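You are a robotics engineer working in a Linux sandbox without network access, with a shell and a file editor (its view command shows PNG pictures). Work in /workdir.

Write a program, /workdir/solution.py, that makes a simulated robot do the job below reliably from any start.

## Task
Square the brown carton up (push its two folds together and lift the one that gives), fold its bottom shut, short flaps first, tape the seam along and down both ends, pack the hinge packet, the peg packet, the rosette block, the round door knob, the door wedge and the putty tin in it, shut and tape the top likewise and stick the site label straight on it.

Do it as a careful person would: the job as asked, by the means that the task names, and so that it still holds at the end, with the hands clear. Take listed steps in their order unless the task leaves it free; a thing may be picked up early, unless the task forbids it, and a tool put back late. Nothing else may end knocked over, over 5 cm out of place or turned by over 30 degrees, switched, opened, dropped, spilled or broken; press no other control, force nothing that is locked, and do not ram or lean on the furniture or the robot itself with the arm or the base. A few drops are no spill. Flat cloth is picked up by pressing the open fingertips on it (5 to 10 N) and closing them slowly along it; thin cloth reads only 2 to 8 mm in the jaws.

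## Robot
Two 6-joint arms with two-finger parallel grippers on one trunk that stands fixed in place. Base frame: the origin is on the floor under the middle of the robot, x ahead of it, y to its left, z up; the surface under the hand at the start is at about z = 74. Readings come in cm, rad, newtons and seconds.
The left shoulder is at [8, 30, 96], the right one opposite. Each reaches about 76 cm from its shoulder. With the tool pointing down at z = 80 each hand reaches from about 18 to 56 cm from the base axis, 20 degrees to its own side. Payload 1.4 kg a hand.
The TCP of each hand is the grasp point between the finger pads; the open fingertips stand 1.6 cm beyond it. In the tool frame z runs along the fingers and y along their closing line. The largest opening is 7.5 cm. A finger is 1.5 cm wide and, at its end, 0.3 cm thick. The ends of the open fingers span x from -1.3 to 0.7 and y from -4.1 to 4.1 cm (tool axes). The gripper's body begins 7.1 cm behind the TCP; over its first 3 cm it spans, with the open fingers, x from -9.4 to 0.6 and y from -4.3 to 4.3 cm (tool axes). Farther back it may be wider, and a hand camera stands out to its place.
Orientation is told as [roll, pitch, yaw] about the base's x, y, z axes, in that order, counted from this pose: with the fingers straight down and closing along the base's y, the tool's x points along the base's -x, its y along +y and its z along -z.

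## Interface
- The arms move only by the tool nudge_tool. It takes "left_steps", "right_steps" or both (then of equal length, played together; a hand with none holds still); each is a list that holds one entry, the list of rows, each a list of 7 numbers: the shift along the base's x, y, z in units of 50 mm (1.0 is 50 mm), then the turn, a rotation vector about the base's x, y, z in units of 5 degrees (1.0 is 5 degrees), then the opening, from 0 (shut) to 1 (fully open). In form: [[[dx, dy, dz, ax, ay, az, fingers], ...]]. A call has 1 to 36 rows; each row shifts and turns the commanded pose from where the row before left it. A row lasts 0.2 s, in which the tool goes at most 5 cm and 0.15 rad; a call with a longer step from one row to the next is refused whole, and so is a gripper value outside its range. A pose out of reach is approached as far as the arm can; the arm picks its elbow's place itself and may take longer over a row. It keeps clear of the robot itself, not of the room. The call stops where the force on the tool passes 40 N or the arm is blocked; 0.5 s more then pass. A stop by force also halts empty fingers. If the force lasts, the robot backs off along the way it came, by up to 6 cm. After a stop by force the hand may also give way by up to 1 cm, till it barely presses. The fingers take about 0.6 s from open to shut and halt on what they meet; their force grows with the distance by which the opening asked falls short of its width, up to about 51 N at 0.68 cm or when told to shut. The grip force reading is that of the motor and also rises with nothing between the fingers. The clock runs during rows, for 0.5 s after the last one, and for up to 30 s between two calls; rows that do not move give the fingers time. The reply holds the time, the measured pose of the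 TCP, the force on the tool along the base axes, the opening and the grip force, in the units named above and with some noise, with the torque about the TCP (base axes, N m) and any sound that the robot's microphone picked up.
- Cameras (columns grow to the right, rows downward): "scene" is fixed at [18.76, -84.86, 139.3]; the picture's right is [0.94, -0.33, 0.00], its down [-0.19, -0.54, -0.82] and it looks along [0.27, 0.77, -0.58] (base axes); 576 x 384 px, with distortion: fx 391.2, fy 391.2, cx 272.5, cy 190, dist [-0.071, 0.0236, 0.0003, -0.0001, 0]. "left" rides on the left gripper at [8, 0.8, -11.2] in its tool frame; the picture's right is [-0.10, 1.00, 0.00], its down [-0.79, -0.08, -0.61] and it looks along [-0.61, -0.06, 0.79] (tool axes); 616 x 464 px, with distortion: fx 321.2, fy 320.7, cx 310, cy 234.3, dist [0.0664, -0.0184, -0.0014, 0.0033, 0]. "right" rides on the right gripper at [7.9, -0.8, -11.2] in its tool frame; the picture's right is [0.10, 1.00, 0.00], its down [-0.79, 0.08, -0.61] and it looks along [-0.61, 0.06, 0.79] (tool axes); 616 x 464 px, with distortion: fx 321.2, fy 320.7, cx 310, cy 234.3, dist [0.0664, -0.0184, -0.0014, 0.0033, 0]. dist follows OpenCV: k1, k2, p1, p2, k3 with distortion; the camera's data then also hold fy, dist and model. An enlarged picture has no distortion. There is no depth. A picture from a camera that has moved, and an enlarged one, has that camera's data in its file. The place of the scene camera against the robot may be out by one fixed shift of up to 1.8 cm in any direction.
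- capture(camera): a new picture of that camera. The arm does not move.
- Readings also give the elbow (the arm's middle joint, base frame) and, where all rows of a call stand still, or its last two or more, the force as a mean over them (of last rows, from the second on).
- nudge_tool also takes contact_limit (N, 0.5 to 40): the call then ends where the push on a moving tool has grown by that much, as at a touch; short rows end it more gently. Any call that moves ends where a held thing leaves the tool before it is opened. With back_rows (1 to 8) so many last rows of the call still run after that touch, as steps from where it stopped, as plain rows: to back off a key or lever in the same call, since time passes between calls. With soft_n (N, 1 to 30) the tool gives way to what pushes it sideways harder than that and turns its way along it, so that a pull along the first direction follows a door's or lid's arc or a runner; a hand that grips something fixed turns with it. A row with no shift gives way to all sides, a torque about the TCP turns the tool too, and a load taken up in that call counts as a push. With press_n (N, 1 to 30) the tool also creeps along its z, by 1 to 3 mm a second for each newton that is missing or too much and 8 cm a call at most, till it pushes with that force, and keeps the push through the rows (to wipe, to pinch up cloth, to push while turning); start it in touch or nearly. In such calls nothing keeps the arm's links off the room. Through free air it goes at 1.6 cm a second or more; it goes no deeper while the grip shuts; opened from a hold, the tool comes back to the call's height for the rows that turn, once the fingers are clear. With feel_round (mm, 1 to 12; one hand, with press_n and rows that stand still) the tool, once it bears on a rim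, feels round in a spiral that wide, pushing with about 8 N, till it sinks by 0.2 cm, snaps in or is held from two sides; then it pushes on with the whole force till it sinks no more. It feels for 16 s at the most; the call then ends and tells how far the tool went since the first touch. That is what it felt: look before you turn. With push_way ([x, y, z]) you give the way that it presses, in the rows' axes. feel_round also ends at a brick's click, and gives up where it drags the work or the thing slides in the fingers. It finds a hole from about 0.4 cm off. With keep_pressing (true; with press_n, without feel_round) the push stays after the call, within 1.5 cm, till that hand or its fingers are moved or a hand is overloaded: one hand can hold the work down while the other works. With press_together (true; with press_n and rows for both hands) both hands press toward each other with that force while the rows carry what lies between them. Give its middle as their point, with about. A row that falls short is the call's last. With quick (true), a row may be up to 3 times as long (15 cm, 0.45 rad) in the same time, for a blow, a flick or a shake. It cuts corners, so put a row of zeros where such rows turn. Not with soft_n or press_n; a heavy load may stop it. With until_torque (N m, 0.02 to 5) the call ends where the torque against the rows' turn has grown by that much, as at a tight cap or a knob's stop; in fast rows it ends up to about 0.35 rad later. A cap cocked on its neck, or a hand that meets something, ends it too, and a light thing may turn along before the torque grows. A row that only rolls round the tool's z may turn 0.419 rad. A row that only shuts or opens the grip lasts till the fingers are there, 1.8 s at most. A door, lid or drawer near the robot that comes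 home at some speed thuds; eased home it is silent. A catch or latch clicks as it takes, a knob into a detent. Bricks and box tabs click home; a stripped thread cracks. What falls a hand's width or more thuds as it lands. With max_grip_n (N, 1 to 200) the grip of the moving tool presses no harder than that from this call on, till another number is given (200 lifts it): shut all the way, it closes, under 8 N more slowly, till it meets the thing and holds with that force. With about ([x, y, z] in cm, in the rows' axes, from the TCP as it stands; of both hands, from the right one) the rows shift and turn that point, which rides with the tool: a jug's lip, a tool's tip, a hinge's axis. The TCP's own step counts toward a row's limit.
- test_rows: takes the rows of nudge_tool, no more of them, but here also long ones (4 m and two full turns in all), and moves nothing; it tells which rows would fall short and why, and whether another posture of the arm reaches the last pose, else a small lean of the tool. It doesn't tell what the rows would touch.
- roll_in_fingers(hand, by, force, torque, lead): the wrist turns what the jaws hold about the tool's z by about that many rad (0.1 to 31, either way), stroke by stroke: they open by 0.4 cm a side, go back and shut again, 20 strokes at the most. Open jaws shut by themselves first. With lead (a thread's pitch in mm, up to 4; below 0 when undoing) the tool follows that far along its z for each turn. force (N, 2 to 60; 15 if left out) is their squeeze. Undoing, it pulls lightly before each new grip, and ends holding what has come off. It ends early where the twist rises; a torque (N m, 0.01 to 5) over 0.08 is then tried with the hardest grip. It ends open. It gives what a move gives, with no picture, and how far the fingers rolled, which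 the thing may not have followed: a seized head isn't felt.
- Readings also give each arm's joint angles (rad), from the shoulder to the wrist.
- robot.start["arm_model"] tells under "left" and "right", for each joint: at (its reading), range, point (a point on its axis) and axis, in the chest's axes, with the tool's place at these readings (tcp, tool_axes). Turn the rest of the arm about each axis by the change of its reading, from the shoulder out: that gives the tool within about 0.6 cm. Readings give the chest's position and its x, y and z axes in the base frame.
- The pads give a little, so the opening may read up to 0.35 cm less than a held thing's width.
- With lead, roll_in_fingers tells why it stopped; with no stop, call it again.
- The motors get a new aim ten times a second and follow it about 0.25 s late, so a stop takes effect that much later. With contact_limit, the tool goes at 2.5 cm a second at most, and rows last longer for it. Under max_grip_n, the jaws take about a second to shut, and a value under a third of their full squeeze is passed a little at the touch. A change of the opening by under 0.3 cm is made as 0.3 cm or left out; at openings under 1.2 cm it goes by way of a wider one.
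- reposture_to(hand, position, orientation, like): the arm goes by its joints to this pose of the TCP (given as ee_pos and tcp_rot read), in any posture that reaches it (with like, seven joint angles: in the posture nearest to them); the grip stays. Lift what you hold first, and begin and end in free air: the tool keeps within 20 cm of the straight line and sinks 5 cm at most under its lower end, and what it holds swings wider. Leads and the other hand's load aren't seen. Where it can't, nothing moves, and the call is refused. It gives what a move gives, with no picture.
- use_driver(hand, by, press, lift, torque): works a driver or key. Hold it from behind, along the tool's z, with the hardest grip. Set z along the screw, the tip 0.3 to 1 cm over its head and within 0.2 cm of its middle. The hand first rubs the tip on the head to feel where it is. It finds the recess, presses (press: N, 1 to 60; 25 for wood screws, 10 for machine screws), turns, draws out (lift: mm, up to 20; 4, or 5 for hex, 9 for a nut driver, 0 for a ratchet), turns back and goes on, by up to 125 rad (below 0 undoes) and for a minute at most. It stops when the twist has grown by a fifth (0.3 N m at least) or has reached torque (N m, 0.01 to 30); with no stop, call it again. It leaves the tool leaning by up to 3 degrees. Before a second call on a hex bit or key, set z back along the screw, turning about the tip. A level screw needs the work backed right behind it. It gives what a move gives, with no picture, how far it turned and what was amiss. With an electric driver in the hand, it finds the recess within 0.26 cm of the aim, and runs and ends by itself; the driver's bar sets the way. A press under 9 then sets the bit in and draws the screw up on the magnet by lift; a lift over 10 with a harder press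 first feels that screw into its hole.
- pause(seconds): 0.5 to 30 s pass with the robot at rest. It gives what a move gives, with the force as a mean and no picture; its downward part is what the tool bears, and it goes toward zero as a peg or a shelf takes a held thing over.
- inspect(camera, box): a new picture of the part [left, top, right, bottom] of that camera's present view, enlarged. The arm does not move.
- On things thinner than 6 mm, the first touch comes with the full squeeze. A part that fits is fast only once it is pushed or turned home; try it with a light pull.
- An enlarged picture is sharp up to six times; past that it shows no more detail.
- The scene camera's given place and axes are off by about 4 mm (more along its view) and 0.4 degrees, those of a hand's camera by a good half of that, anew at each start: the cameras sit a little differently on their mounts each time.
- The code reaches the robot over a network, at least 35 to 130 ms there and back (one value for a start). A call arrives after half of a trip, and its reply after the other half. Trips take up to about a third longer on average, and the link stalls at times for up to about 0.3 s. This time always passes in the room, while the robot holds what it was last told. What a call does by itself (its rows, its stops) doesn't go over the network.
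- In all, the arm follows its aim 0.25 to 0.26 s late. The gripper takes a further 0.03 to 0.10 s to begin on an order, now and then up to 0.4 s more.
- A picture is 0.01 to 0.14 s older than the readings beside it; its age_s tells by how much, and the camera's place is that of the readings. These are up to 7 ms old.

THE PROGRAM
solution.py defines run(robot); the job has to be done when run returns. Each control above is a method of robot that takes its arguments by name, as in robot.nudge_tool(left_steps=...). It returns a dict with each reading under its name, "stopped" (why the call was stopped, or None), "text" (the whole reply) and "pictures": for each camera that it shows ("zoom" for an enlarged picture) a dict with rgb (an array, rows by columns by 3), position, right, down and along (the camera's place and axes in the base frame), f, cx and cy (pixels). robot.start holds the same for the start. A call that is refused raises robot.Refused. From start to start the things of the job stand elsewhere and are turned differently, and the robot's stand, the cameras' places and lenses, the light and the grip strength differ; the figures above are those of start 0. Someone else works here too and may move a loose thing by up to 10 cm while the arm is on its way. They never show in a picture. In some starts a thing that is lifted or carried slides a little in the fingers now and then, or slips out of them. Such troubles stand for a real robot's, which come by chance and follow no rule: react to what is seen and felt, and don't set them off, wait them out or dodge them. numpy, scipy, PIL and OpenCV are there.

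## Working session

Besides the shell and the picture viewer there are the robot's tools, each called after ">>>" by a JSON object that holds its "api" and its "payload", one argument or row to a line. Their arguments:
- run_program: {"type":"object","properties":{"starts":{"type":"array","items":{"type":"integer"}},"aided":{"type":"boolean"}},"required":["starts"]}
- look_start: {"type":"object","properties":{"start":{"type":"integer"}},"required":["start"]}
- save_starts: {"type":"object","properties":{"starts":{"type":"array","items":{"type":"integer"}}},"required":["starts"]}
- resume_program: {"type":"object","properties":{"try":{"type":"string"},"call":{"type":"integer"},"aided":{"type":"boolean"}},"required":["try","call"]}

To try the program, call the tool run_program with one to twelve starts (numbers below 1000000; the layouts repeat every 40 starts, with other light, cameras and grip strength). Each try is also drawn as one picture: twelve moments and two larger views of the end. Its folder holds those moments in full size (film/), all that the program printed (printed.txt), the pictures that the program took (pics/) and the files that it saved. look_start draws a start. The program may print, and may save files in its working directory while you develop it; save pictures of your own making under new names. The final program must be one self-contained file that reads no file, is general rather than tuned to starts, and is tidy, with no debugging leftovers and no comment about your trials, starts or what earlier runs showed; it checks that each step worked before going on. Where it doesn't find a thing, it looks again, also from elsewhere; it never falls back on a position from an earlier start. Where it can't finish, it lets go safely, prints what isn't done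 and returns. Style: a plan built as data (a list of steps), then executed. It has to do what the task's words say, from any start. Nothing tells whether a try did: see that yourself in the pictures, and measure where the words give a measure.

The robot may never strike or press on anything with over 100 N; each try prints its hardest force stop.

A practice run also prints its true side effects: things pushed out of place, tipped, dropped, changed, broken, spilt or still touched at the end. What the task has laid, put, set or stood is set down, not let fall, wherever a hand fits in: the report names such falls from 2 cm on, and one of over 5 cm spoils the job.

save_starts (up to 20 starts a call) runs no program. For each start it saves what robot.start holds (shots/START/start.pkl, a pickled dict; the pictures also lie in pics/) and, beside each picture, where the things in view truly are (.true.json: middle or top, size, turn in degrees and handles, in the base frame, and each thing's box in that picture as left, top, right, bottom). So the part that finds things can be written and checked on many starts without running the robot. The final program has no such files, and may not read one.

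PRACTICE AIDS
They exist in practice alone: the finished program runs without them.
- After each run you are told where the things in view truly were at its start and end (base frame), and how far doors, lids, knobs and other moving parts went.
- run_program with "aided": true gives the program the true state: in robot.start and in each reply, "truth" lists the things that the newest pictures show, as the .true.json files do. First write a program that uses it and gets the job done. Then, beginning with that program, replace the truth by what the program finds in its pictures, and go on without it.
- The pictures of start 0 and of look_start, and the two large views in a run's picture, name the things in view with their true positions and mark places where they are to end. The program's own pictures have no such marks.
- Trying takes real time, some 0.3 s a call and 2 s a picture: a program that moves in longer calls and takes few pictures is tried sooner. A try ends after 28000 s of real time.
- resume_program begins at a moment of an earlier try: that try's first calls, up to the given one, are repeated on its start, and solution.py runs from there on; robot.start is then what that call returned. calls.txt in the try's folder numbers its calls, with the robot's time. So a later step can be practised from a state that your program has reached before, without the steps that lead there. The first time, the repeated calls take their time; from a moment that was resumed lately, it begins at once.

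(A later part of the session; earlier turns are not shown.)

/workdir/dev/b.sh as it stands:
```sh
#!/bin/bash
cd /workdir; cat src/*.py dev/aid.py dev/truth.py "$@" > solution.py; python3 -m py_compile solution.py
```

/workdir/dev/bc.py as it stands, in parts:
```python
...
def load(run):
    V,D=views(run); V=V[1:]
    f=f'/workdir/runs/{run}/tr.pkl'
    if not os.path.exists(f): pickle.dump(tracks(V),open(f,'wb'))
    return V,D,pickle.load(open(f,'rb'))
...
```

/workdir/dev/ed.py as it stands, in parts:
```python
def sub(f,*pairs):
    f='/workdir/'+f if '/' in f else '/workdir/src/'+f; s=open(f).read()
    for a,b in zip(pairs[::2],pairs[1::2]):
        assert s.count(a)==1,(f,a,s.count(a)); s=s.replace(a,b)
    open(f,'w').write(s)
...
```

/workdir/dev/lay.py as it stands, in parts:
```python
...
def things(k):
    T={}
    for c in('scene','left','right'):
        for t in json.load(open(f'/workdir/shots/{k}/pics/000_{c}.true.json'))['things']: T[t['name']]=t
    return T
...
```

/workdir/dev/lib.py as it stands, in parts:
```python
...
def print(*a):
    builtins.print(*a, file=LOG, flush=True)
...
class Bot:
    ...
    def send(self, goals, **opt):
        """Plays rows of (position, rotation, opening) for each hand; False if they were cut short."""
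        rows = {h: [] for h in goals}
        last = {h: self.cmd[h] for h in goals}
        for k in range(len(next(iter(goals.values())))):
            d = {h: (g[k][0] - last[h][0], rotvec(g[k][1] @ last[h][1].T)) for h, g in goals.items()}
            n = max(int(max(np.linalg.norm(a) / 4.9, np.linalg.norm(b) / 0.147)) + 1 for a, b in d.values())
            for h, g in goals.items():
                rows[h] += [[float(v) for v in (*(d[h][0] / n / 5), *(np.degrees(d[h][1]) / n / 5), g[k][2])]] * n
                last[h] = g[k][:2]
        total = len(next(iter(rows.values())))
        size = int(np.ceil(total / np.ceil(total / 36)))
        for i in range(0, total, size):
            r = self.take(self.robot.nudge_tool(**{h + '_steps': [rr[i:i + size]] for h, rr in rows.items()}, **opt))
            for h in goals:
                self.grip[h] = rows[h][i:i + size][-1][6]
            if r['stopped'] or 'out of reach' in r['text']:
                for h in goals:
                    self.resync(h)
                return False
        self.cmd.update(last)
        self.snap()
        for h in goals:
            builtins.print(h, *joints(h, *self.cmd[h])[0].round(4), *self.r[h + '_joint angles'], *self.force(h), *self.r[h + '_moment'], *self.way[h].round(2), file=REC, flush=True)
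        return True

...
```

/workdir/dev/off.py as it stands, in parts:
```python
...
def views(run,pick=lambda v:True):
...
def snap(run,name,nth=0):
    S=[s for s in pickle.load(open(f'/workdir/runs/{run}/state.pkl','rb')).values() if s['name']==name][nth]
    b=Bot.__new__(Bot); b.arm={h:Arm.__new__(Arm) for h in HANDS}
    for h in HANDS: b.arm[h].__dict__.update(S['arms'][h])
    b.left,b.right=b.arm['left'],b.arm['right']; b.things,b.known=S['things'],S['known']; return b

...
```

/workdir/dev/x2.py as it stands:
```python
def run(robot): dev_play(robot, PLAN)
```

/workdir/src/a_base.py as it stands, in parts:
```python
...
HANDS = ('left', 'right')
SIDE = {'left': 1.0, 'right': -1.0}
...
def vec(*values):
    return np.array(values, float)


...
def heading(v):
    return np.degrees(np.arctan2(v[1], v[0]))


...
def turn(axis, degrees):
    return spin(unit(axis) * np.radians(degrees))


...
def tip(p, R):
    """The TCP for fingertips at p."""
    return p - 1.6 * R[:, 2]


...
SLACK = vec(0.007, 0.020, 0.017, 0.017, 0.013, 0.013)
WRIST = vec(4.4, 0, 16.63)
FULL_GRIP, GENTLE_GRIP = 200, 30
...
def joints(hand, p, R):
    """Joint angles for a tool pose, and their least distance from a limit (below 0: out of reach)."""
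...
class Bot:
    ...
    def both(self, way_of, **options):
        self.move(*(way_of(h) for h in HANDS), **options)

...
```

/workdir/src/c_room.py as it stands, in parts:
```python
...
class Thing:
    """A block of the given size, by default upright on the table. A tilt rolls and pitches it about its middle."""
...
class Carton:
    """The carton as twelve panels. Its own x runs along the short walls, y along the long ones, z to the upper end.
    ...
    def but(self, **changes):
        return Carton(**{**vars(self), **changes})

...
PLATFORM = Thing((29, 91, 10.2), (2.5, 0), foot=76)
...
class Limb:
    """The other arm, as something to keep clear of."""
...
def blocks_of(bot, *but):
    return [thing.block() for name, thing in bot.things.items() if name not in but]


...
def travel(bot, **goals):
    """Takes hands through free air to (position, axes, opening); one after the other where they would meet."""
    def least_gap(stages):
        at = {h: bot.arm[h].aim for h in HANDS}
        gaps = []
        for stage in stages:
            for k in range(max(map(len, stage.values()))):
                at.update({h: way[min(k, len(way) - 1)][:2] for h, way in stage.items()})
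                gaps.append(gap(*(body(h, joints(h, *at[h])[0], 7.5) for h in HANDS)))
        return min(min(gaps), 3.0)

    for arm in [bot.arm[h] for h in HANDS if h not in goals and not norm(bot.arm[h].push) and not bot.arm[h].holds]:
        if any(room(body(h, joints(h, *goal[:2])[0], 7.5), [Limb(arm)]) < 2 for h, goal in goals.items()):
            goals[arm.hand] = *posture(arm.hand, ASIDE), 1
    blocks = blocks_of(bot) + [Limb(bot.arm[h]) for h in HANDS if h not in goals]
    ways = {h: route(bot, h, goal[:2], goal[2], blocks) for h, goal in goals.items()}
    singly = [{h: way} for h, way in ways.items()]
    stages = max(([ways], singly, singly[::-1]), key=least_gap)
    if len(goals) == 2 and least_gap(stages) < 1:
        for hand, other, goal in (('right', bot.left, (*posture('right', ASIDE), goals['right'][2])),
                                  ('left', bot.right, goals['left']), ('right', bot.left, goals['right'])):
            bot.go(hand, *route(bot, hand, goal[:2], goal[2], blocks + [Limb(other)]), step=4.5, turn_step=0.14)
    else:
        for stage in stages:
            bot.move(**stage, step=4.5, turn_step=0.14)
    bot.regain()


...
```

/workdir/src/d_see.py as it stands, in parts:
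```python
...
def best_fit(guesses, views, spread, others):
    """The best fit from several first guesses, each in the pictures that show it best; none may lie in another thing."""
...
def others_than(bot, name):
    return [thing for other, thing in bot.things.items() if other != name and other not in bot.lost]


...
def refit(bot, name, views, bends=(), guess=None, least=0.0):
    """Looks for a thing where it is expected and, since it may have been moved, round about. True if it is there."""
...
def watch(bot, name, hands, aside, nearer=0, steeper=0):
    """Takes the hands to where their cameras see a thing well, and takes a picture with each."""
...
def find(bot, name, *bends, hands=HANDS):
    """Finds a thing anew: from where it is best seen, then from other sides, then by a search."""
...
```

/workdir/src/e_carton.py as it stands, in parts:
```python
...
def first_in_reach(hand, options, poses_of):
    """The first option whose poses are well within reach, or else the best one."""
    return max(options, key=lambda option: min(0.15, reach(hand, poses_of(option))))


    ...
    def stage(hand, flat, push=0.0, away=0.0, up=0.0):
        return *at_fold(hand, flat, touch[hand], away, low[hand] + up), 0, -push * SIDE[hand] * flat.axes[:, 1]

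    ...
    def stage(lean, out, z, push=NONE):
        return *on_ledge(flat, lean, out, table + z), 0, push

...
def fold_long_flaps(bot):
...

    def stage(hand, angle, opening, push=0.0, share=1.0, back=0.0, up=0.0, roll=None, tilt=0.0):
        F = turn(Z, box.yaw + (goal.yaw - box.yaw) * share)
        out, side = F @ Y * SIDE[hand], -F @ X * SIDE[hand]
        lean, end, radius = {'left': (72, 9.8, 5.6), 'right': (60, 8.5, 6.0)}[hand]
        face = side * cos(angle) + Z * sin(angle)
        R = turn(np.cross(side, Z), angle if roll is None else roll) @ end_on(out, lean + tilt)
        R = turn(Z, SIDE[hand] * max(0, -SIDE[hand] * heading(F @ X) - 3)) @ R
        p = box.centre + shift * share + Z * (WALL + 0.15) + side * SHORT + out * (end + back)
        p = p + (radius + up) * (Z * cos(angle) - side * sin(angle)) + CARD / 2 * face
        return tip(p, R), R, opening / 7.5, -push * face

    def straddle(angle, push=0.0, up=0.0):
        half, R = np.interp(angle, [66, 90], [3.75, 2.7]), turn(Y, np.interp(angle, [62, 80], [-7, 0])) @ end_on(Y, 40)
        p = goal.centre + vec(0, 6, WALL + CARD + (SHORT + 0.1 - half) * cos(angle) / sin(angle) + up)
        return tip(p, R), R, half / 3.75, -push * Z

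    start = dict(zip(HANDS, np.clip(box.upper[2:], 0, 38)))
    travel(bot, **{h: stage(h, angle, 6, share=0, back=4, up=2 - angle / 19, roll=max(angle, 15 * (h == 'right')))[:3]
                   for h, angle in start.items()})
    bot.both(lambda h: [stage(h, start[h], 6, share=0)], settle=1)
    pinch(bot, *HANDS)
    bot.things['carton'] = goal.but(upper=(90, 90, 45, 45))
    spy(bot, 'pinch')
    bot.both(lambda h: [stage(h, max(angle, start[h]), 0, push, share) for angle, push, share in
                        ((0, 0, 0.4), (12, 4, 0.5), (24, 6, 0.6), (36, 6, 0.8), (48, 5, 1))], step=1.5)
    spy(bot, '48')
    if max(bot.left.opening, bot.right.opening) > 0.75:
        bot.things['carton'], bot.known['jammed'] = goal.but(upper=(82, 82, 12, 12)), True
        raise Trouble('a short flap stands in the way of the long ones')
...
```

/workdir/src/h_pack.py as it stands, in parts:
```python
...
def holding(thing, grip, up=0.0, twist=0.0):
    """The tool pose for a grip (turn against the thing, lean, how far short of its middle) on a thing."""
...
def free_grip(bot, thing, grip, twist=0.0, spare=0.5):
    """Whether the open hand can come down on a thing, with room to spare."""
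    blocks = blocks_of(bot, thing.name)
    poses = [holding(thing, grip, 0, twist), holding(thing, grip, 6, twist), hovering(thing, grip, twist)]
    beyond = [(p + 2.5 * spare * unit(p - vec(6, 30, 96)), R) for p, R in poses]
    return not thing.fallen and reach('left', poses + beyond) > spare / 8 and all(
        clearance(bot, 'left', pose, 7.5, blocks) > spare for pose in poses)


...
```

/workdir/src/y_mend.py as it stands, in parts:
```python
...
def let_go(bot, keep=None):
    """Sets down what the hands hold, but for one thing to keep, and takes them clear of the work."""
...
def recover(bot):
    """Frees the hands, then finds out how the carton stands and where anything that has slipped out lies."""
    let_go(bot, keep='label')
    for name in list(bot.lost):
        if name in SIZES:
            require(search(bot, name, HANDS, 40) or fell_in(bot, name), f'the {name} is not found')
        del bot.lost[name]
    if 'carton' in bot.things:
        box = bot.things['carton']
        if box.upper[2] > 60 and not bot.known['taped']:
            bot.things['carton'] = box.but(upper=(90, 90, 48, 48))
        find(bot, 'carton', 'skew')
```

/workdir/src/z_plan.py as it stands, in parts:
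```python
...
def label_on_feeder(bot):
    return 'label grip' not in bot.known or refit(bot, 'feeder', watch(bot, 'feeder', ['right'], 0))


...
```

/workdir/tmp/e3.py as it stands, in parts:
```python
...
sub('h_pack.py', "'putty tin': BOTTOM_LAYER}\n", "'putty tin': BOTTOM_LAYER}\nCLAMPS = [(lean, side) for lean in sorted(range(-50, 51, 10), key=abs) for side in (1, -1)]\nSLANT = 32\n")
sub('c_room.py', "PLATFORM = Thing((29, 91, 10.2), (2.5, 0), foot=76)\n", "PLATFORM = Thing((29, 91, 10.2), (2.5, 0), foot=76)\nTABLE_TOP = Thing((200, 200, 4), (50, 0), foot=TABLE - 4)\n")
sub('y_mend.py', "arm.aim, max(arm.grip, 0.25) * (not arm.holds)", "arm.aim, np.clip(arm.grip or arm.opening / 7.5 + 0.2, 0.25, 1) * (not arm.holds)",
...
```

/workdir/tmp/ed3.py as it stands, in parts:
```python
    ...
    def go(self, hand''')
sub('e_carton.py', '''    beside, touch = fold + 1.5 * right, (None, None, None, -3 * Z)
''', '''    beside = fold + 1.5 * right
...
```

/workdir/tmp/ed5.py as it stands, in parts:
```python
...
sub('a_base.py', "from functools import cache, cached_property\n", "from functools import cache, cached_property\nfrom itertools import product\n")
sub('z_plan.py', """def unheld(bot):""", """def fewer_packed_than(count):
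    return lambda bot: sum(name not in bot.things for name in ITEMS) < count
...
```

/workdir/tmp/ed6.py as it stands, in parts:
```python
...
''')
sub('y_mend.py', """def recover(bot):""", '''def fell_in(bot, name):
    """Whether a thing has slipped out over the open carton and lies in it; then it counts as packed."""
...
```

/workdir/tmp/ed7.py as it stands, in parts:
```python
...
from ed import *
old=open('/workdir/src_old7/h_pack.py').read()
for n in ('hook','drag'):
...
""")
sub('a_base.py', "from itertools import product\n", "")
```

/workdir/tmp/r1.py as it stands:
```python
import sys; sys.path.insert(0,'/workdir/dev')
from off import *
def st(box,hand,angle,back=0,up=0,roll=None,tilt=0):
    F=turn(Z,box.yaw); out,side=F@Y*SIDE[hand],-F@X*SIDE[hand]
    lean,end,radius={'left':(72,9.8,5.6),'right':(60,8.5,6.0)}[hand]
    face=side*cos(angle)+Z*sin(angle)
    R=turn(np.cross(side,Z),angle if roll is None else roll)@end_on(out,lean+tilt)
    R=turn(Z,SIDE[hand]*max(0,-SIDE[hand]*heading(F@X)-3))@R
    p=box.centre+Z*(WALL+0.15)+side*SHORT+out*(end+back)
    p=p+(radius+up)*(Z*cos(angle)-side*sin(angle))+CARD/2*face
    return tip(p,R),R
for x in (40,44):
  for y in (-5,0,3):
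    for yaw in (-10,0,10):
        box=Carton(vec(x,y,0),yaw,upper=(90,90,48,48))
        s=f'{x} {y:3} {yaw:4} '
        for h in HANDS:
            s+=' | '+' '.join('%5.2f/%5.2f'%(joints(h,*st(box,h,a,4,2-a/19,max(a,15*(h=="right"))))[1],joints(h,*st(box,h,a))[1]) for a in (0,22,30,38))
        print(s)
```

```bash
cd /workdir; cat >> tmp/r1.py <<'E'
print()
for x in (40,44):
  for y in (-5,-1,2):
    for yaw in (-10,0):
        box=Carton(vec(x,y,0),yaw,upper=(90,90,48,48))
        h='left'; a=38
        print(x,y,yaw,' '.join('%5.2f/%5.2f'%(joints(h,*st(box,h,a,4,2-a/19,a,t))[1],joints(h,*st(box,h,a,tilt=t))[1]) for t in (0,-8,-16,-24)))
E
timeout 100 python3 tmp/r1.py | tail -12; grep -n "in 9 fold_long\|in [0-9]* fold_long\|recover" runs/1{07_start42,11_start89,11_start91,15_start25,29_start241}/log.txt | cut -c1-170
```

```text
40 -5 -10 -0.03/ 0.21 -0.12/ 0.13 -0.22/-0.05 -0.33/-0.21
40 -5 0  0.21/ 0.21  0.13/ 0.31 -0.00/ 0.18 -0.12/-0.01
40 -1 -10 -0.30/-0.01 -0.31/-0.10 -0.35/-0.20 -0.41/-0.30
40 -1 0 -0.07/ 0.21 -0.11/ 0.13 -0.17/-0.00 -0.23/-0.12
40 2 -10 -0.44/-0.22 -0.42/-0.25 -0.44/-0.30 -0.48/-0.36
40 2 0 -0.26/ 0.02 -0.25/-0.05 -0.27/-0.13 -0.31/-0.21
44 -5 -10 -0.18/ 0.20 -0.30/-0.06 -0.44/-0.27 -0.68/-0.58
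44 -5 0  0.18/ 0.21 -0.01/ 0.25 -0.15/ 0.01 -0.30/-0.20
44 -1 -10 -0.44/-0.16 -0.47/-0.27 -0.56/-0.39 -0.77/-0.60
44 -1 0 -0.17/ 0.18 -0.23/-0.01 -0.30/-0.15 -0.39/-0.30
44 2 -10 -0.58/-0.36 -0.58/-0.40 -0.65/-0.48 -0.83/-0.63
44 2 0 -0.35/-0.09 -0.36/-0.18 -0.40/-0.27 -0.46/-0.37
runs/107_start42/log.txt:108:== -1 recover t=369.6 call=202 cpu=2 mb=425
runs/107_start42/log.txt:185:== -1 recover t=547.5 call=288 cpu=2 mb=425
runs/107_start42/log.txt:356:== -1 recover t=1048.8 call=543 cpu=2 mb=425
runs/107_start42/log.txt:374:== -1 recover t=1104.3 call=579 cpu=2 mb=425
runs/107_start42/log.txt:460:== -1 recover t=1422.2 call=729 cpu=2 mb=425
runs/111_start89/log.txt:225:== -1 recover t=804.0 call=409 cpu=8 mb=505
runs/111_start89/log.txt:294:== -1 recover t=1126.8 call=575 cpu=17 mb=506
runs/111_start91/log.txt:52:FAILED in 9 fold_long_flaps t=268 call=125 Trouble('a move was stopped')  | send:294 < send:2435 < move:338 < go:370 < fold_long_flaps:1519
runs/111_start91/log.txt:56:== -1 recover t=285.8 call=133 cpu=2 mb=503
runs/115_start25/log.txt:60:FAILED in 9 fold_long_flaps t=272 call=133 Trouble('a move was stopped')  | send:294 < send:2458 < move:338 < go:376 < fold_long_flaps:1531
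runs/115_start25/log.txt:64:== -1 recover t=288.9 call=141 cpu=2 mb=508
runs/129_start241/log.txt:62:FAILED in 9 fold_long_flaps t=326 call=153 Trouble('a move was stopped')  | send:304 < send:2620 < move:348 < go:386 < fold_long_flaps:1591
runs/129_start241/log.txt:66:== -1 recover t=348.0 call=162 cpu=2 mb=566
runs/129_start241/log.txt:399:== -1 recover t=1589.4 call=795 cpu=2 mb=566
runs/129_start241/log.txt:407:== -1 recover t=1621.3 call=813 cpu=2 mb=566
runs/129_start241/log.txt:415:== -1 recover t=1683.9 call=838 cpu=2 mb=566
```

```bash
cd /workdir; cat >> tmp/r1.py <<'E'
print()
def st2(box,a,tw,back=0,up=0):
    p,R=st(box,'left',a,back,up); t=p+1.6*R[:,2]; R=turn(Z,tw)@R; return tip(t,R),R
for x in (40,44):
  for y in (-5,-1,2):
    for yaw in (-10,0):
        box=Carton(vec(x,y,0),yaw,upper=(90,90,48,48))
        h='left'; a=38
        print(x,y,yaw,' '.join('%5.2f/%5.2f'%(joints(h,*st2(box,a,t,4))[1],joints(h,*st2(box,a,t))[1]) for t in (0,6,12,18)))
E
timeout 100 python3 tmp/r1.py | tail -12
```

```text
40 -5 -10 -0.03/ 0.21  0.21/ 0.22  0.22/ 0.27  0.26/ 0.34
40 -5 0  0.21/ 0.21  0.21/ 0.25  0.25/ 0.32  0.31/ 0.41
40 -1 -10 -0.30/-0.01 -0.03/ 0.21  0.21/ 0.22  0.21/ 0.26
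40 -1 0 -0.07/ 0.21  0.22/ 0.21  0.21/ 0.25  0.23/ 0.31
40 2 -10 -0.44/-0.22 -0.24/ 0.07  0.02/ 0.21  0.21/ 0.22
40 2 0 -0.26/ 0.02 -0.04/ 0.21  0.22/ 0.21  0.21/ 0.25
44 -5 -10 -0.18/ 0.20  0.21/ 0.21  0.21/ 0.25  0.25/ 0.32
44 -5 0  0.18/ 0.21  0.21/ 0.24  0.24/ 0.30  0.30/ 0.39
44 -1 -10 -0.44/-0.16 -0.13/ 0.21  0.21/ 0.21  0.21/ 0.25
44 -1 0 -0.17/ 0.18  0.18/ 0.21  0.21/ 0.24  0.23/ 0.30
44 2 -10 -0.58/-0.36 -0.34/-0.03 -0.04/ 0.21  0.21/ 0.22
44 2 0 -0.35/-0.09 -0.10/ 0.21  0.21/ 0.21  0.21/ 0.25
```

```bash
cd /workdir; cat > tmp/r2.py <<'E'
import sys; sys.path.insert(0,'/workdir/dev')
from off import *
np.set_printoptions(precision=1,suppress=True,linewidth=170)
allb={h:[] for h in HANDS}
for run in sorted(glob.glob('/workdir/runs/13[01]_*')+glob.glob('/workdir/runs/129_*')):
    try: S=pickle.load(open(run+'/state.pkl','rb'))
    except Exception as e: print(run,e); continue
    s=os.path.basename(run)
    for h in HANDS:
        B=np.array([v['arms'][h]['bias'] for v in S.values()])[6:]*1000
        if len(B): s+=f' | {h[0]} mean {B.mean(0)} sd {B.std(0)}'; allb[h].append(B)
    print(s)
for h in HANDS:
    B=np.vstack(allb[h]); print(h,np.median(B,0),B.std(0),np.percentile(abs(B),95,axis=0))
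E
timeout 200 python3 tmp/r2.py
```

```text
129_start241 | l mean [  5.5 -20.8  16.  -41.6  -4.7  24.7] sd [ 4.9  7.6 12.6 22.2 10.2 20.5] | r mean [ 17.7   6.  -37.9  10.3  22.5 -41.4] sd [ 5.8 19.9 22.  16.2 18.2 13.9]
129_start245 | l mean [  2.7   2.6  -2.  -39.1   3.7  22.3] sd [ 1.8  3.9  4.1 19.7  7.3 15. ] | r mean [  6.2 -10.5   1.9 -19.2   4.3   1.9] sd [ 6.2  4.2  7.  12.8  8.9  7.5]
129_start248 | l mean [  2.4  -5.5   7.  -36.6  -3.2  24.4] sd [ 3.2  8.3  6.2 19.6  8.  18.8] | r mean [ -2.3  -6.4  -3.4 -17.8  -1.6  -4.2] sd [ 3.8  3.9  4.5 26.   7.4  4.7]
129_start250 | l mean [ -3.8  -5.8   1.4 -26.    1.9  15.1] sd [ 2.5  5.6  5.2 13.4  7.6 13.8] | r mean [  4.3   4.3   8.3 -44.    7.6   3.2] sd [ 3.6 14.4  8.  22.2  7.   9.9]
129_start252 | l mean [  3.4   3.5   2.4 -31.9  10.8  23. ] sd [ 1.9 13.7  8.9 17.9  7.2 17. ] | r mean [  1.9  -0.7  -4.2 -21.1  -0.2   1.8] sd [ 2.8  2.1  4.3 20.7  6.9  5.4]
129_start254 | l mean [ -1.   -3.6   1.9 -38.3   3.7  24. ] sd [ 1.6  4.2  8.9 18.6  4.5 18.2] | r mean [  0.9  -0.6  -3.1 -25.3  -2.3  -0.5] sd [ 4.2  4.9  8.4 15.3  6.7  3.5]
129_start260 | l mean [ -1.5   0.6  -5.4 -15.9   0.7   8. ] sd [ 1.3  8.1  3.9 11.4  6.7 10.9] | r mean [ -3.2   1.5  -1.3 -21.6  -0.   -3.2] sd [ 2.6 10.   5.7 14.3  9.3  2. ]
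129_start265 | l mean [ -2.9 -13.   -1.6 -21.5  -0.6  24.7] sd [ 3.5 18.   8.1 17.2  4.6 22.1] | r mean [  3.7  -3.9  -1.3 -18.1   2.    3.7] sd [ 4.1  3.8  6.4 13.   6.9  6.3]
130_start241
131_start241 | l mean [ -1.6  -5.3   1.7 -11.6  -1.2   6.3] sd [ 1.5  6.3  6.1 15.1  5.8 13.2] | r mean [ -2.5  -0.5 -11.5 -10.6  -3.5  -5.3] sd [ 2.9  3.4  4.8 12.2  3.9  3.7]
131_start260 | l mean [ -0.9   4.6 -11.6  -4.1   3.1   1.3] sd [ 1.1  4.1  4.1 12.4  4.2  5.4] | r mean [ -4.3  -0.5  -5.1 -15.7  -0.5  -2.3] sd [ 4.1  4.8  6.8 13.7  6.4  5. ]
131_start283 | l mean [ 0.  -3.6  5.8 -8.5  1.6  0.9] sd [ 2.2  4.   3.3 11.6  6.   8.8] | r mean [ 12.7  -1.4   7.8 -40.2   9.8   7.9] sd [ 5.   5.1 11.  15.4 14.9  9.2]
131_start287 | l mean [  3.8  -5.5   3.  -29.    4.   22.8] sd [ 1.8  3.5  3.4 21.2  5.2 18.4] | r mean [ -3.7   1.3  -4.5 -16.8   0.3  -4.3] sd [ 3.   6.1  7.9 14.8  6.   3.4]
131_start291 | l mean [  0.2  -0.6  -1.9 -23.8  -6.2  20.7] sd [ 1.4  4.9  3.1 15.2  8.1 14.6] | r mean [ 1.7  0.3  0.7 -4.5  5.1  8. ] sd [1.6 2.9 6.  5.8 5.7 5.2]
131_start295 | l mean [ -2.7  -4.6  -1.1 -15.8  -1.2   2.5] sd [ 2.6  4.5  3.2 14.1  6.4  6.5] | r mean [ -2.2  -6.   -8.3 -11.2   1.9  -2.4] sd [ 5.8  5.   7.9 11.4  6.5  2.9]
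131_start299 | l mean [  5.6  -5.4   3.  -34.9   8.9  30.2] sd [ 3.1  3.7  3.3 17.5  5.9 20.2] | r mean [ -5.7   3.4  -6.4 -25.8  -5.   -3.1] sd [ 3.8  6.8  6.5 18.4  5.1  4.3]
131_start303 | l mean [  2.8   1.5   4.1 -34.9   5.5  19.5] sd [ 6.7 23.5 19.5 26.7 15.8 19. ] | r mean [  4.6  -4.4  -2.  -25.1   4.4  -0.1] sd [ 2.3  5.5  6.2 17.6  5.5  5.2]
left [  0.2  -4.    1.2 -25.1   2.9  15.3] [ 4.1 11.   9.5 21.2  8.2 18.9] [ 8.5 27.9 19.3 56.2 15.3 49.8]
right [  0.2  -1.6  -3.6 -21.3   0.   -2. ] [ 7.8  9.2 14.  21.  11.3 13.3] [20.3 18.7 26.7 54.  25.6 36.5]
```

```bash
cd /workdir; grep -n "!!" runs/131_start303/log.txt | cut -c1-420 | head -8; grep -n "FAILED" runs/131_start303/log.txt | cut -c1-150; grep -l "meet the robot" runs/1[0-3]*/log.txt | tr '\n' ' '; sed -n 1,200p dev/aid.py | grep -n "def dev_play" 
```

```text
81:   !! t=439 heard: rip || 
86:   !! t=448 heard: rip, rip, rip || 
89:   !! t=459 heard: rip, rip || 
95:   !! t=465 heard: snap || 
127:   !! t=597 heard: rip || 
132:   !! t=606 heard: rip, rip, rip || 
135:   !! t=617 heard: rip, rip || 
139:   !! t=621 heard: snap || 
186:FAILED in 28 pack_one t=746 call=349 Trouble('the fingers have come down on the door wedge')  | require:38 < take:2059 < put_in:2169 < pack_one:22
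205:FAILED in 28 pack_one t=812 call=391 Trouble('the rosette block is not rightly in the fingers')  | lift:2035 < take:2063 < put_in:2169 < pack_one:
225:FAILED in 28 pack_one t=969 call=486 Trouble('the door wedge is not rightly in the fingers')  | lift:2035 < take:2063 < put_in:2169 < pack_one:227
245:FAILED in 28 pack_one t=1146 call=581 Trouble('the door wedge is not rightly in the fingers')  | lift:2035 < take:2063 < put_in:2169 < pack_one:22
runs/111_start87/log.txt runs/131_start303/log.txt 69:def dev_play(robot, plan, attempts=3):
```

```bash
cd /workdir; sed -n 1,130p dev/aid.py | cut -c1-260; grep -n "meet the robot" runs/131_start303/log.txt runs/111_start87/log.txt | cut -c1-500 | head -6
```

```text
# ================================================================ DEV ONLY
import builtins, resource, copy, glob, pickle, time, traceback
np.set_printoptions(precision=2, suppress=True, linewidth=170, legacy='1.25')
DRY = globals().get('DRY', False)
LOG = open('log.txt', 'w'); LAG = open('lag.txt', 'w')
import sys, types
SOL = sys.modules['sol'] = types.ModuleType('sol')
Thing.tilt = np.zeros(2)
for _c in (Thing, Carton, Label): _c.__module__ = 'sol'; setattr(SOL, _c.__name__, _c)
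def note(*a):
    builtins.print(*[round(float(v), 2) if isinstance(v, (float, np.floating)) else v for v in a], file=LOG, flush=True)
class Proxy:
    def __init__(s, robot):
        s.robot, s.start, s.Refused = robot, robot.start, robot.Refused
        s.truth, s.fresh, s.calls, s.last, s.t, s.reply = {}, {}, 0, 0, robot.start['t'], robot.start
        s.take(robot.start)
    def take(s, r):
        if r.get('truth'):
            s.fresh = {t['name']: t for t in r['truth']}; s.truth.update(s.fresh)
        if 'left_ee_pos' in r:
            s.t, s.last, s.reply = r['t'], s.calls, r
            odd = [l for l in r['text'].split('\n') if l and not l.startswith(('t:', 'left_', 'right_', 'chest', 'stops so far', 'left joints allow', 'right joints allow'))]
            if odd: note('   !! t=%.0f' % s.t, ' | '.join(odd)[:240], '||', r['stopped'] or '')
        return r
    def __getattr__(s, name):
        def call(**k):
            try: r = getattr(s.robot, name)(**k)
            except s.Refused as e: note('   !! REFUSED', name, str(e)[:200]); raise
            s.calls += 1
            return s.take(r)
        return call
VIEWS = []
class DevBot(Bot):
    def look(b, camera):
        v = Bot.look(b, camera)
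        v.truth, v.t, v.tag, v.sum = b.robot.fresh, b.robot.t, b.known.get('tag'), int(v.rgb.sum())
        VIEWS.append(v)
        if 'survey' not in b.known and len(VIEWS) > 22: VIEWS[:-30] = [o if isinstance(o, dict) else light(o) for o in VIEWS[:-30]]
        for old in VIEWS[22:-8]: getattr(old, 'maps', {}).clear()
        return v
    def send(b, goals):
        b.goal = {h: g[-1] for h, g in goals.items()}
        return Bot.send(b, goals)
    def take(b, reply):
        Bot.take(b, reply)
        for h, (p, R, _) in getattr(b, 'goal', {}).items() if not DRY else ():
            a = b.arm[h]; d, r = norm(p - a.read_at[0]), np.degrees(norm(rotvec(R @ a.read_at[1].T)))
            if d > 2.5 or r > 6 or reply['stopped']: builtins.print(b.robot.calls, f"t={reply['t']:.1f}", b.known.get('tag'), h, f'dp={d:.1f} dR={r:.1f}', np.degrees(joints(h, p, R)[0] - joints(h, *a.read_at)[0]).round(1), np.degrees(joints(h, p, R)[0]).round(
        return reply
    def solve(b, hand, p, R, opening):
        if DRY: DRY(b, hand, p, R, opening)
        return Bot.solve(b, hand, p, R, opening) if not DRY else joints(hand, p, R)[0]
def show(b, tag='', hands=HANDS):
    if DRY: return
    for h in hands:
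        a = b.arm[h]; p, R = a.pose(); r = b.robot.reply
        note(f"[{tag}] t={b.robot.t:.0f} {h[0]} p={p.round(1)} dp={(p - a.aim[0]).round(1)} dR={np.degrees(rotvec(R @ a.aim[1].T)).round(0)} P={a.felt().round(1)} op={a.opening} q={np.degrees(a.angles()).round().astype(int)} lag={np.degrees(joints(h, *a.sent)[
def light(v):
    if isinstance(v, dict): return v
    w = copy.copy(v); w.rgb = w.free = w.maps = None; w.shape = v.rgb.shape if v.rgb is not None else v.shape
    return w.__dict__
class Stop(BaseException): pass
class Merit(float): pass
_merit_of = merit_of
def merit_of(*a):
    m = Merit(_merit_of(*a)); m.parts = np.round(a[:3], 2); return m
def dev_play(robot, plan, attempts=3):
    global ATTEMPTS, recover
    ATTEMPTS = attempts
    P = Proxy(robot); b = DevBot(P); first = [0]; snaps = {}
    if P.t > .2:
        found = [(abs(t - P.t) + sum(norm(v['at'][h] - b.arm[h].read_at[0]) for h in HANDS), -i, t, f)
                 for i, f in enumerate(sorted(glob.glob('/workdir/runs/*/index.pkl'))) for t, v in pickle.load(open(f, 'rb')).items()]
        gap, _, t, f = min(found); S = pickle.load(open(f.replace('index', 'state'), 'rb'))[t]
        note('resumed', f, t, gap, S['name'])
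        for h in HANDS: b.arm[h].__dict__.update(S['arms'][h])
        b.known, first[0], P.calls, P.truth = S['known'], S['k'] + 1, S['call'], {**S['truth'], **P.truth}
        b.things, b.lost = S['things'], S.get('lost', {})
        first[0] = globals().get('FIRST', first[0]); b.known['mend'] = S['name'].startswith('FAILED')
    def snap(k, name):
        known = {n: v for n, v in b.known.items() if n not in ('survey', 'last views')}
        snaps[P.t] = copy.deepcopy(dict(at={h: b.arm[h].read_at[0] for h in HANDS}, arms={h: b.arm[h].__dict__ for h in HANDS}, known=known, things=b.things, lost=b.lost, k=k, name=name, call=P.last, truth=P.truth))
    def wrap_step(k, step, k0):
        def action(b, *args):
            b.known['tag'] = step.__name__; t0 = time.process_time(); first[0] = 0
            try: step(b, *args)
            except Exception as e:
                note('FAILED in', k, step.__name__, 't=%.0f call=%d' % (P.t, P.last), repr(e), '' if isinstance(e, Trouble) else traceback.format_exc()[-600:], '|', ' < '.join(f'{f.name}:{f.lineno}' for f in traceback.extract_tb(e.__traceback__)[:0:-1]))
                if DRY: builtins.print('FAILED in', step.__name__, traceback.format_exc()[-700:] if not isinstance(e, Trouble) else e); raise Stop
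                snap(k0[0] - 1, 'FAILED ' + step.__name__); show(b, 'fail'); P.capture(camera='scene')
                if not isinstance(e, (Trouble, P.Refused)) or P.t > globals().get('LIMIT', 3000): raise Stop
                raise
            note(f'== {k} {step.__name__} t={P.t:.1f} call={P.last} cpu={time.process_time() - t0:.0f} mb={resource.getrusage(0).ru_maxrss // 1024}')
            if DRY: DRY(b, None, step.__name__)
            elif k >= 0: snap(k, step.__name__)
        return action
    k, k0, plain = 0, [0], recover; recover = wrap_step(-1, plain, k0)
    try:
        for aim, steps in plan:
            k0[0] = k; wrapped = [((lambda b, c=c, i=k + i: i >= first[0] and c(b)), wrap_step(k + i, a, k0), *args) for i, (c, a, *args) in enumerate(steps)]
            k += len(steps)
            if k <= first[0]: continue
            if b.known.pop('mend', False): wrapped.insert(0, (lambda b, once=[1]: once and once.pop(), recover))
            trouble = carry_out(b, aim, wrapped)
            if trouble:
                note('GAVE UP', aim, repr(trouble))
                if not isinstance(trouble, Doubt): break
        else: wrap_step(k, let_go, k0)(b); note('ALL DONE')
    except (Stop, Trouble): pass
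    recover = plain
    if not DRY:
        pickle.dump(snaps, open('state.pkl', 'wb')); pickle.dump({t: dict(at=v['at']) for t, v in snaps.items()}, open('index.pkl', 'wb'))
        pickle.dump(dict(views=[light(v) for v in VIEWS], truth=P.truth, offset={h: b.arm[h].offset for h in HANDS}), open('views.pkl', 'wb'))
runs/131_start303/log.txt:167:   !! t=732 left hand out of reach, approached as far as the arm can: row 2 (row 2: the arm would meet the robot's body; short by 1.6 cm and 0.017 rad) || 
runs/131_start303/log.txt:168:   !! t=733 left hand out of reach, approached as far as the arm can: row 1 (row 1: the arm would meet the robot's body; short by 1.4 cm and 0.07 rad) || 
runs/131_start303/log.txt:169:   !! t=734 left hand out of reach, approached as far as the arm can: row 1 (row 1: the arm would meet the robot's body; short by 0.7 cm and 0.035 rad) || 
runs/131_start303/log.txt:170:   !! t=734 left hand out of reach, approached as far as the arm can: row 1 (row 1: the arm would meet the robot's body; short by 1.3 cm and 0.07 rad) || 
runs/131_start303/log.txt:171:   !! t=735 left hand out of reach, approached as far as the arm can: row 1 (row 1: the arm would meet the robot's body; short by 0.6 cm and 0.035 rad) || 
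runs/131_start303/log.txt:172:   !! t=736 left hand out of reach, approached as far as the arm can: row 1 (row 1: the arm would meet the robot's body; short by 1.5 cm and 0.035 rad) || 
```

```bash
cd /workdir; cp -r src src_old8; cat > tmp/e1.py <<'E'
import sys; sys.path.insert(0,'/workdir/dev')
from ed import *
sub('a_base.py', "WRIST = vec(", "USUAL_BIAS = vec(0.010, 0.015, 0.015, 0.050, 0.020, 0.040)\nWRIST = vec(")
sub('c_room.py', "    blocks = blocks_of(bot) + [Limb(bot.arm[h]) for h in HANDS if h not in goals]\n",
 "    for h in goals:\n        bot.arm[h].bias = np.clip(bot.arm[h].bias, -USUAL_BIAS, USUAL_BIAS)\n    blocks = blocks_of(bot) + [Limb(bot.arm[h]) for h in HANDS if h not in goals]\n")
sub('h_pack.py', """    blocks = blocks_of(bot, thing.name)
    poses = [holding(thing, grip, 0, twist)""", """    blocks = blocks_of(bot, thing.name) + [Thing(PLATFORM.size + 2.4, PLATFORM.centre, foot=PLATFORM.foot - 1.2)]
    poses = [holding(thing, grip, 0, twist)""")
sub('y_mend.py', """    let_go(bot, keep='label')
""", """    box = bot.things.get('carton')
    if box and box.upper[2] > 60 and not bot.known['taped']:
        bot.things['carton'] = box.but(upper=(90, 90, 48, 48))
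    let_go(bot, keep='label')
""", """    if 'carton' in bot.things:
        box = bot.things['carton']
        if box.upper[2] > 60 and not bot.known['taped']:
            bot.things['carton'] = box.but(upper=(90, 90, 48, 48))
        find(bot, 'carton', 'skew')
""", """    if box:
        find(bot, 'carton', 'skew')
""")
sub('z_plan.py', """    return 'label grip' not in bot.known or refit(bot, 'feeder', watch(bot, 'feeder', ['right'], 0))
""", """    if 'label grip' not in bot.known:
        return True
    return best_fit([bot.things['feeder']], watch(bot, 'feeder', ['right'], 0), [1.5, 1.5, 6], others_than(bot, 'feeder'))[1] > 0.03
""")
sub('e_carton.py', "roll=None, tilt=0.0):", "roll=None, tilt=0.0, twist=0.0):",
 "R = turn(Z, SIDE[hand] * max(0, -SIDE[hand] * heading(F @ X) - 3)) @ R", "R = turn(Z, SIDE[hand] * (twist + max(0, -SIDE[hand] * heading(F @ X) - 3))) @ R",
 """    start = dict(zip(HANDS, np.clip(box.upper[2:], 0, 38)))
    travel(bot, **{h: stage(h, angle, 6, share=0, back=4, up=2 - angle / 19, roll=max(angle, 15 * (h == 'right')))[:3]
                   for h, angle in start.items()})
    bot.both(lambda h: [stage(h, start[h], 6, share=0)], settle=1)
""", """    def before(hand, twist):
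        angle = start[hand]
        return stage(hand, angle, 6, share=0, back=4, up=2 - angle / 19, roll=max(angle, 15 * (hand == 'right')), twist=twist)[:3]

    start = dict(zip(HANDS, np.clip(box.upper[2:], 0, 38)))
    twists = {h: first_in_reach(h, (0, 6, 12, 18), lambda twist: [before(h, twist)]) for h in HANDS}
    travel(bot, **{h: before(h, twists[h]) for h in HANDS})
    bot.both(lambda h: [stage(h, start[h], 6, share=0, twist=max(0, twists[h] - 6))], settle=1)
""")
E
python3 tmp/e1.py; cat > tmp/r3.py <<'E'
import sys; sys.path.insert(0,'/workdir/dev')
from off import *
for run in ['131_start241','131_start260','131_start283','131_start287','131_start299']:
    V,D=views(run,lambda v:v.camera=='right' and v.tag in('take_label','press_label'))
    b=snap(run,'return_gun'); b.lost={}
    print(run,[(v.tag,round(float(best_fit([b.things['feeder']],[v],[1.5,1.5,6],others_than(b,'feeder'))[1]),3)) for v in V])
E
timeout 300 python3 tmp/r3.py; cat dev/d.sh
```

```text
131_start241 [('take_label', 0.092)]
131_start260 [('take_label', 0.108)]
131_start283 [('take_label', 0.115)]
131_start287 [('take_label', 0.101), ('take_label', 0.101)]
131_start299 [('take_label', 0.103)]
#!/bin/bash
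cd /workdir; (python3 dev/dry.py ${X:-dev/x2.py} ${1:-0 1 2 3 4 5 6 7 8} > tmp/d1.txt 2>&1 & python3 dev/dry.py ${X:-dev/x2.py} ${2:-9 11 12 13 14 15 16 17 18} > tmp/d2.txt 2>&1; wait); cat tmp/d1.txt tmp/d2.txt | grep -E "^ +[0-9]+ |FAILED|Error" | cut -c1-170 | uniq | sort -k2,2 -s | awk '{c[$2]++; if (c[$2]<=18) print}' | head -${N:-70}
```

```bash
cd /workdir; cat > tmp/r3.py <<'E'
import sys; sys.path.insert(0,'/workdir/dev')
from off import *
for run in ['131_start241','131_start260','131_start283','131_start287','131_start299']:
    V,D=views(run,lambda v:v.camera=='right' and v.tag=='probe_feeder')
    b=snap(run,'return_gun'); b.lost={}
    print(run,[(v.tag,round(float(best_fit([b.things['feeder']],[v],[1.5,1.5,6],others_than(b,'feeder'))[1]),3)) for v in V])
E
timeout 300 python3 tmp/r3.py; time X=dev/x2.py N=30 timeout 560 dev/d.sh "0 1 2 3 4 5 6 7 8 9 10 11 12 13" "14 15 16 17 18 19 20 21 22 23 24 25 26 27"
```

```text
131_start241 [('probe_feeder', -0.255)]
131_start260 [('probe_feeder', -0.188)]
131_start283 [('probe_feeder', -0.261)]
131_start287 [('probe_feeder', -0.245)]
131_start299 [('probe_feeder', -0.131)]
AttributeError: 'NoneType' object has no attribute 'eye'
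AttributeError: 'NoneType' object has no attribute 'eye'
AttributeError: 'NoneType' object has no attribute 'eye'
AttributeError: 'NoneType' object has no attribute 'eye'
AttributeError: 'NoneType' object has no attribute 'eye'
AttributeError: 'NoneType' object has no attribute 'eye'
AttributeError: 'NoneType' object has no attribute 'eye'
AttributeError: 'NoneType' object has no attribute 'eye'
AttributeError: 'NoneType' object has no attribute 'eye'
AttributeError: 'NoneType' object has no attribute 'eye'
AttributeError: 'NoneType' object has no attribute 'eye'
AttributeError: 'NoneType' object has no attribute 'eye'
AttributeError: 'NoneType' object has no attribute 'eye'
AttributeError: 'NoneType' object has no attribute 'eye'
AttributeError: 'NoneType' object has no attribute 'eye'
AttributeError: 'NoneType' object has no attribute 'eye'
AttributeError: 'NoneType' object has no attribute 'eye'
AttributeError: 'NoneType' object has no attribute 'eye'
  7 fold_long_flaps: margin -0.13 l [38. 12. 96.] q=[  4.  42.  81.  95.  13. -78.] Lfold_long_flaps:44
  24 fold_long_flaps: margin -0.04 l [38. 11. 96.] q=[  6.  40.  83.  90.  12. -72.] Lfold_long_flaps:44
FAILED in check_packed Traceback (most recent call last):
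FAILED in check_packed Traceback (most recent call last):
FAILED in check_packed Traceback (most recent call last):
FAILED in check_packed Traceback (most recent call last):
FAILED in check_packed Traceback (most recent call last):
FAILED in check_packed Traceback (most recent call last):
FAILED in check_packed Traceback (most recent call last):
FAILED in check_packed Traceback (most recent call last):
FAILED in check_packed Traceback (most recent call last):
FAILED in check_packed Traceback (most recent call last):
real	2m8.181s
user	4m10.079s
sys	0m0.186s
```

```bash
cd /workdir; cat dev/dry.py | cut -c1-220 | head -90
```

```text
"""dry run: python3 dev/dry.py exp.py layouts... -> reach margins and gaps per step"""
import sys,glob,pickle,json,os,numpy as np
os.makedirs('/workdir/tmp/dry',exist_ok=True); exp=os.path.abspath(sys.argv[1]); os.chdir('/workdir/tmp/dry')
W=[]
def DRY(b,hand,p,R=None,opening=None):
    if hand is None:
        if W:
            m=min(W,key=lambda w:w[0]); g=min(W,key=lambda w:w[1]); c=min(W,key=lambda w:w[2][0]); out=[]
            if m[0]<-.005: out.append(f'margin {m[0]:.2f} {m[3][0]} {m[4].round()} q={np.degrees(m[5]).round()} L{m[6]}')
            if g[1]<0.5: out.append(f'arms {g[1]:.1f} L{g[6]}')
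            if c[2][0]<0.7: out.append(f'{c[2][1]} {c[2][0]:.1f} {c[3][0]} {c[4].round()} L{c[6]}')
            if out: print(f'  {K} {p}:',' | '.join(out))
        W.clear(); b.known['target']=None; return
    q,mg=joints(hand,p,R); B=body(hand,q,7.5*opening); AT[hand]=B; o='left' if hand=='right' else 'right'
    H=np.vstack([B,moved(b.arm[hand].held,p,R)]); f=sys._getframe()
    while f.f_code.co_name in('DRY','solve','move','go','both'): f=f.f_back
    cl=[(room(B[:-3],[PLATFORM]),'platform')]+[(room(H,[t.block()]),n) for n,t in b.things.items() if n!='carton' and not (n==b.known.get('target'))]
    W.append((mg,gap(B,AT[o]) if o in AT else 9,min(cl),hand,p,q,f'{f.f_code.co_name}:{f.f_lineno-f.f_code.co_firstlineno}'+(f'<{f.f_back.f_code.co_name}' if f.f_code.co_name=='travel' else '')))
AT={}
exec(''.join(open(f).read() for f in sorted(glob.glob('/workdir/src/*.py'))+['/workdir/dev/aid.py','/workdir/dev/truth.py',exp]))
LAY=pickle.load(open('/workdir/tmp/layouts.pkl','rb'))
def lay(k):
    """k>=100: layout k%100 with the carton turned and shifted at random, items kept off it"""
    T,e=LAY[k%100]
    if k<100: return T,e
    r=np.random.default_rng(k); T={n:dict(t) for n,t in T.items()}; c=T['brown carton']; m0=vec(*c['centre'])+8.5*turn(Z,c['yaw'])@X
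    for _ in range(999):
        yaw=r.uniform(-40,40); m=m0+vec(*r.uniform(-5,5,2),0); flat=Thing((27,41,5),m,yaw)
        if not(e[0]+14<m[0]<56) or -10>m[1] or m[1]<T['site label']['centre'][1]+43: continue
        g=T.get('blue tape gun')
        if g and room(moved(GUN,vec(*g['centre']),turn(Z,g['yaw'])),[flat])<0.3: continue
        c['yaw']=yaw-90; c['centre']=m-8.5*turn(Z,yaw-90)@X; break
    for n in ITEMS:
        for _ in range(999):
            p=vec(*T[n]['centre'])
            if flat.distance(p)>max(ITEMS[n])/2+1 and all(norm(p-vec(*T[o]['centre']))>8 for o in ITEMS if o!=n) and p[0]>e[0]+4 and p[0]<73 and p[1]<e[2]-5: break
            T[n]['centre']=vec(r.uniform(25,70),r.uniform(m[1],m[1]+50),p[2]); T[n]['yaw']=r.uniform(-180,180)
    return T,e
class Fake:
    Refused=Exception
    def __init__(s,k):
        s.start=pickle.load(open(f'/workdir/shots/{k%100}/start.pkl','rb')); s.r={k:v for k,v in s.start.items() if k!='pictures'}; s.r.update(text='',stopped=None); T={}
        T=dict(lay(K)[0])
        if 'label feeder' not in T:
            l=T['site label']; T['label feeder']=dict(l,name='label feeder',centre=vec(*l['centre'])+2.6*turn(Z,l['yaw']+90)@X)
        if 'blue tape gun' not in T: T['blue tape gun']=dict(name='blue tape gun',centre=[T['brown carton']['centre'][0]+3,T['brown carton']['centre'][1]-39,76.9],yaw=0,foot_top_z=[74])
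        s.start['truth']=list(T.values()); s.pose={h:read_pose(s.r,h) for h in HANDS}
    def nudge_tool(s,**k):
        for h in HANDS:
            for row in k.get(h+'_steps',[[]])[0]:
                p,R=s.pose[h]; s.pose[h]=(p+5*vec(*row[:3]),spin(np.radians(5*vec(*row[3:6])))@R); s.r[h+'_opening']=max(row[6]*7.5,.27)
            s.r[h+'_ee_pos']=s.pose[h][0]; s.r[h+'_tcp_rot']=Rotation.from_matrix(s.pose[h][1]@DOWN).as_euler('xyz')
        s.r['t']+=.5+.2*max(len(k.get(h+'_steps',[[]])[0]) for h in HANDS); return dict(s.r)
    def pause(s,seconds): s.r['t']+=seconds; return dict(s.r)
_n=note
def note(*a):
    pass
def calibrate(b): to_posture(b,REST)
def require(c,m,k=0):
    if not c and any(w in m for w in ('free way','no room','reach','drag')): print('  ',K,'REQ',m,sys._getframe(1).f_lineno,sys._getframe(3).f_code.co_name,sys._getframe(3).f_lineno)
def refit(b,*a,**k): b.known['last views']=[]; return True
def sight_roller(b): pass
_lift=lift
def lift(b,t,p,R,ok): b.left.opening=t.size[1]; _lift(b,t,p,R,True)
def sight_label(b,e,s): return e,b.things['carton']
def taped(*a): return 1
_cut=cut_tape
def cut_tape(b):
    b.go('right',rolling(b,14.6,1.5,10),rolling(b,14.6,-3,10)); b.heard='snap'; _cut(b)
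PLAN=[(a,[(c,cut_tape if s is _cut else globals()[s.__name__],*r) for c,s,*r in st]) for a,st in PLAN]
Arm.has_lost=lambda *a:False
def roller_at(b):
    box,(p,R)=b.things['carton'],b.right.aim; r=(p+R@b.right.point-box.centre)@box.axes-(WALL+CARD)*Z; b.heard='rip rip'
    return r+3*Y*(0<r[2]<2 and r[1]<-13)
def take_stock(bot):
    T=bot.robot.truth; c=T['brown carton']
    bot.things['carton']=Carton(vec(*c['centre'])+8.5*turn(Z,c['yaw'])@X,c['yaw']+90,-90,-88)
    for n in SIZES:
        t=true_thing(T,n)
        if t: bot.things[n]=t
    e=lay(K)[1]; bot.known['edges']=tuple(e); bot.known['work place']=vec(np.clip(e[0]+11,39,45),0,TABLE); bot.known['squaring place']=squaring_place(bot)
DevBot.look=lambda *a,**k:None
Arm.pose=lambda s:getattr(s,'aim',None) or chain(s.hand,s.angles())[:2]
Bot.settle=lambda *a:None
PLAN=[(a,[(c,globals()[s.__name__],*r) for c,s,*r in st]) for a,st in PLAN]
for K in (map(int,sys.argv[2:]) if sys.argv[2:] else range(20)):
    AT.clear(); W.clear(); f=Fake(K); run(f)
print('t',round(f.r['t']))
```

```bash
cd /workdir; sed -i 's/^def taped(\*a): return 1/def taped(*a): return 1\ndef in_carton(*a): return True/' dev/dry.py; time X=dev/x2.py N=40 timeout 570 dev/d.sh "0 1 2 3 4 5 6 7 8 9 10 11 12 13" "14 15 16 17 18 19 20 21 22 23 24 25 26 27"
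```

```text
  7 fold_long_flaps: margin -0.13 l [38. 12. 96.] q=[  4.  42.  81.  95.  13. -78.] Lfold_long_flaps:44
  24 fold_long_flaps: margin -0.04 l [38. 11. 96.] q=[  6.  40.  83.  90.  12. -72.] Lfold_long_flaps:44
  5 lay_tape: feeder 0.5 r [ 40. -25.  98.] Lroll:2
  7 lay_tape: feeder 0.5 r [ 40. -23.  98.] Lroll:2
  24 lay_tape: feeder 0.6 r [ 40. -24.  98.] Lroll:2
  8 pack_one: round door knob 0.7 l [58. 24. 77.] Ltake:11
  14 pack_one: hinge packet 0.7 l [43. 33. 76.] Ltake:11
  19 pack_one: peg packet 0.6 l [51. 46. 76.] Ltake:11
  25 pack_one: putty tin 0.6 l [72. 25. 76.] Ltake:17
real	4m37.319s
user	8m50.687s
sys	0m0.317s
```

```bash
cd /workdir; echo "def run(robot): dev_play(robot, PLAN, 4)" > dev/x19.py; dev/b.sh dev/x19.py
```

```text
(no output)
```

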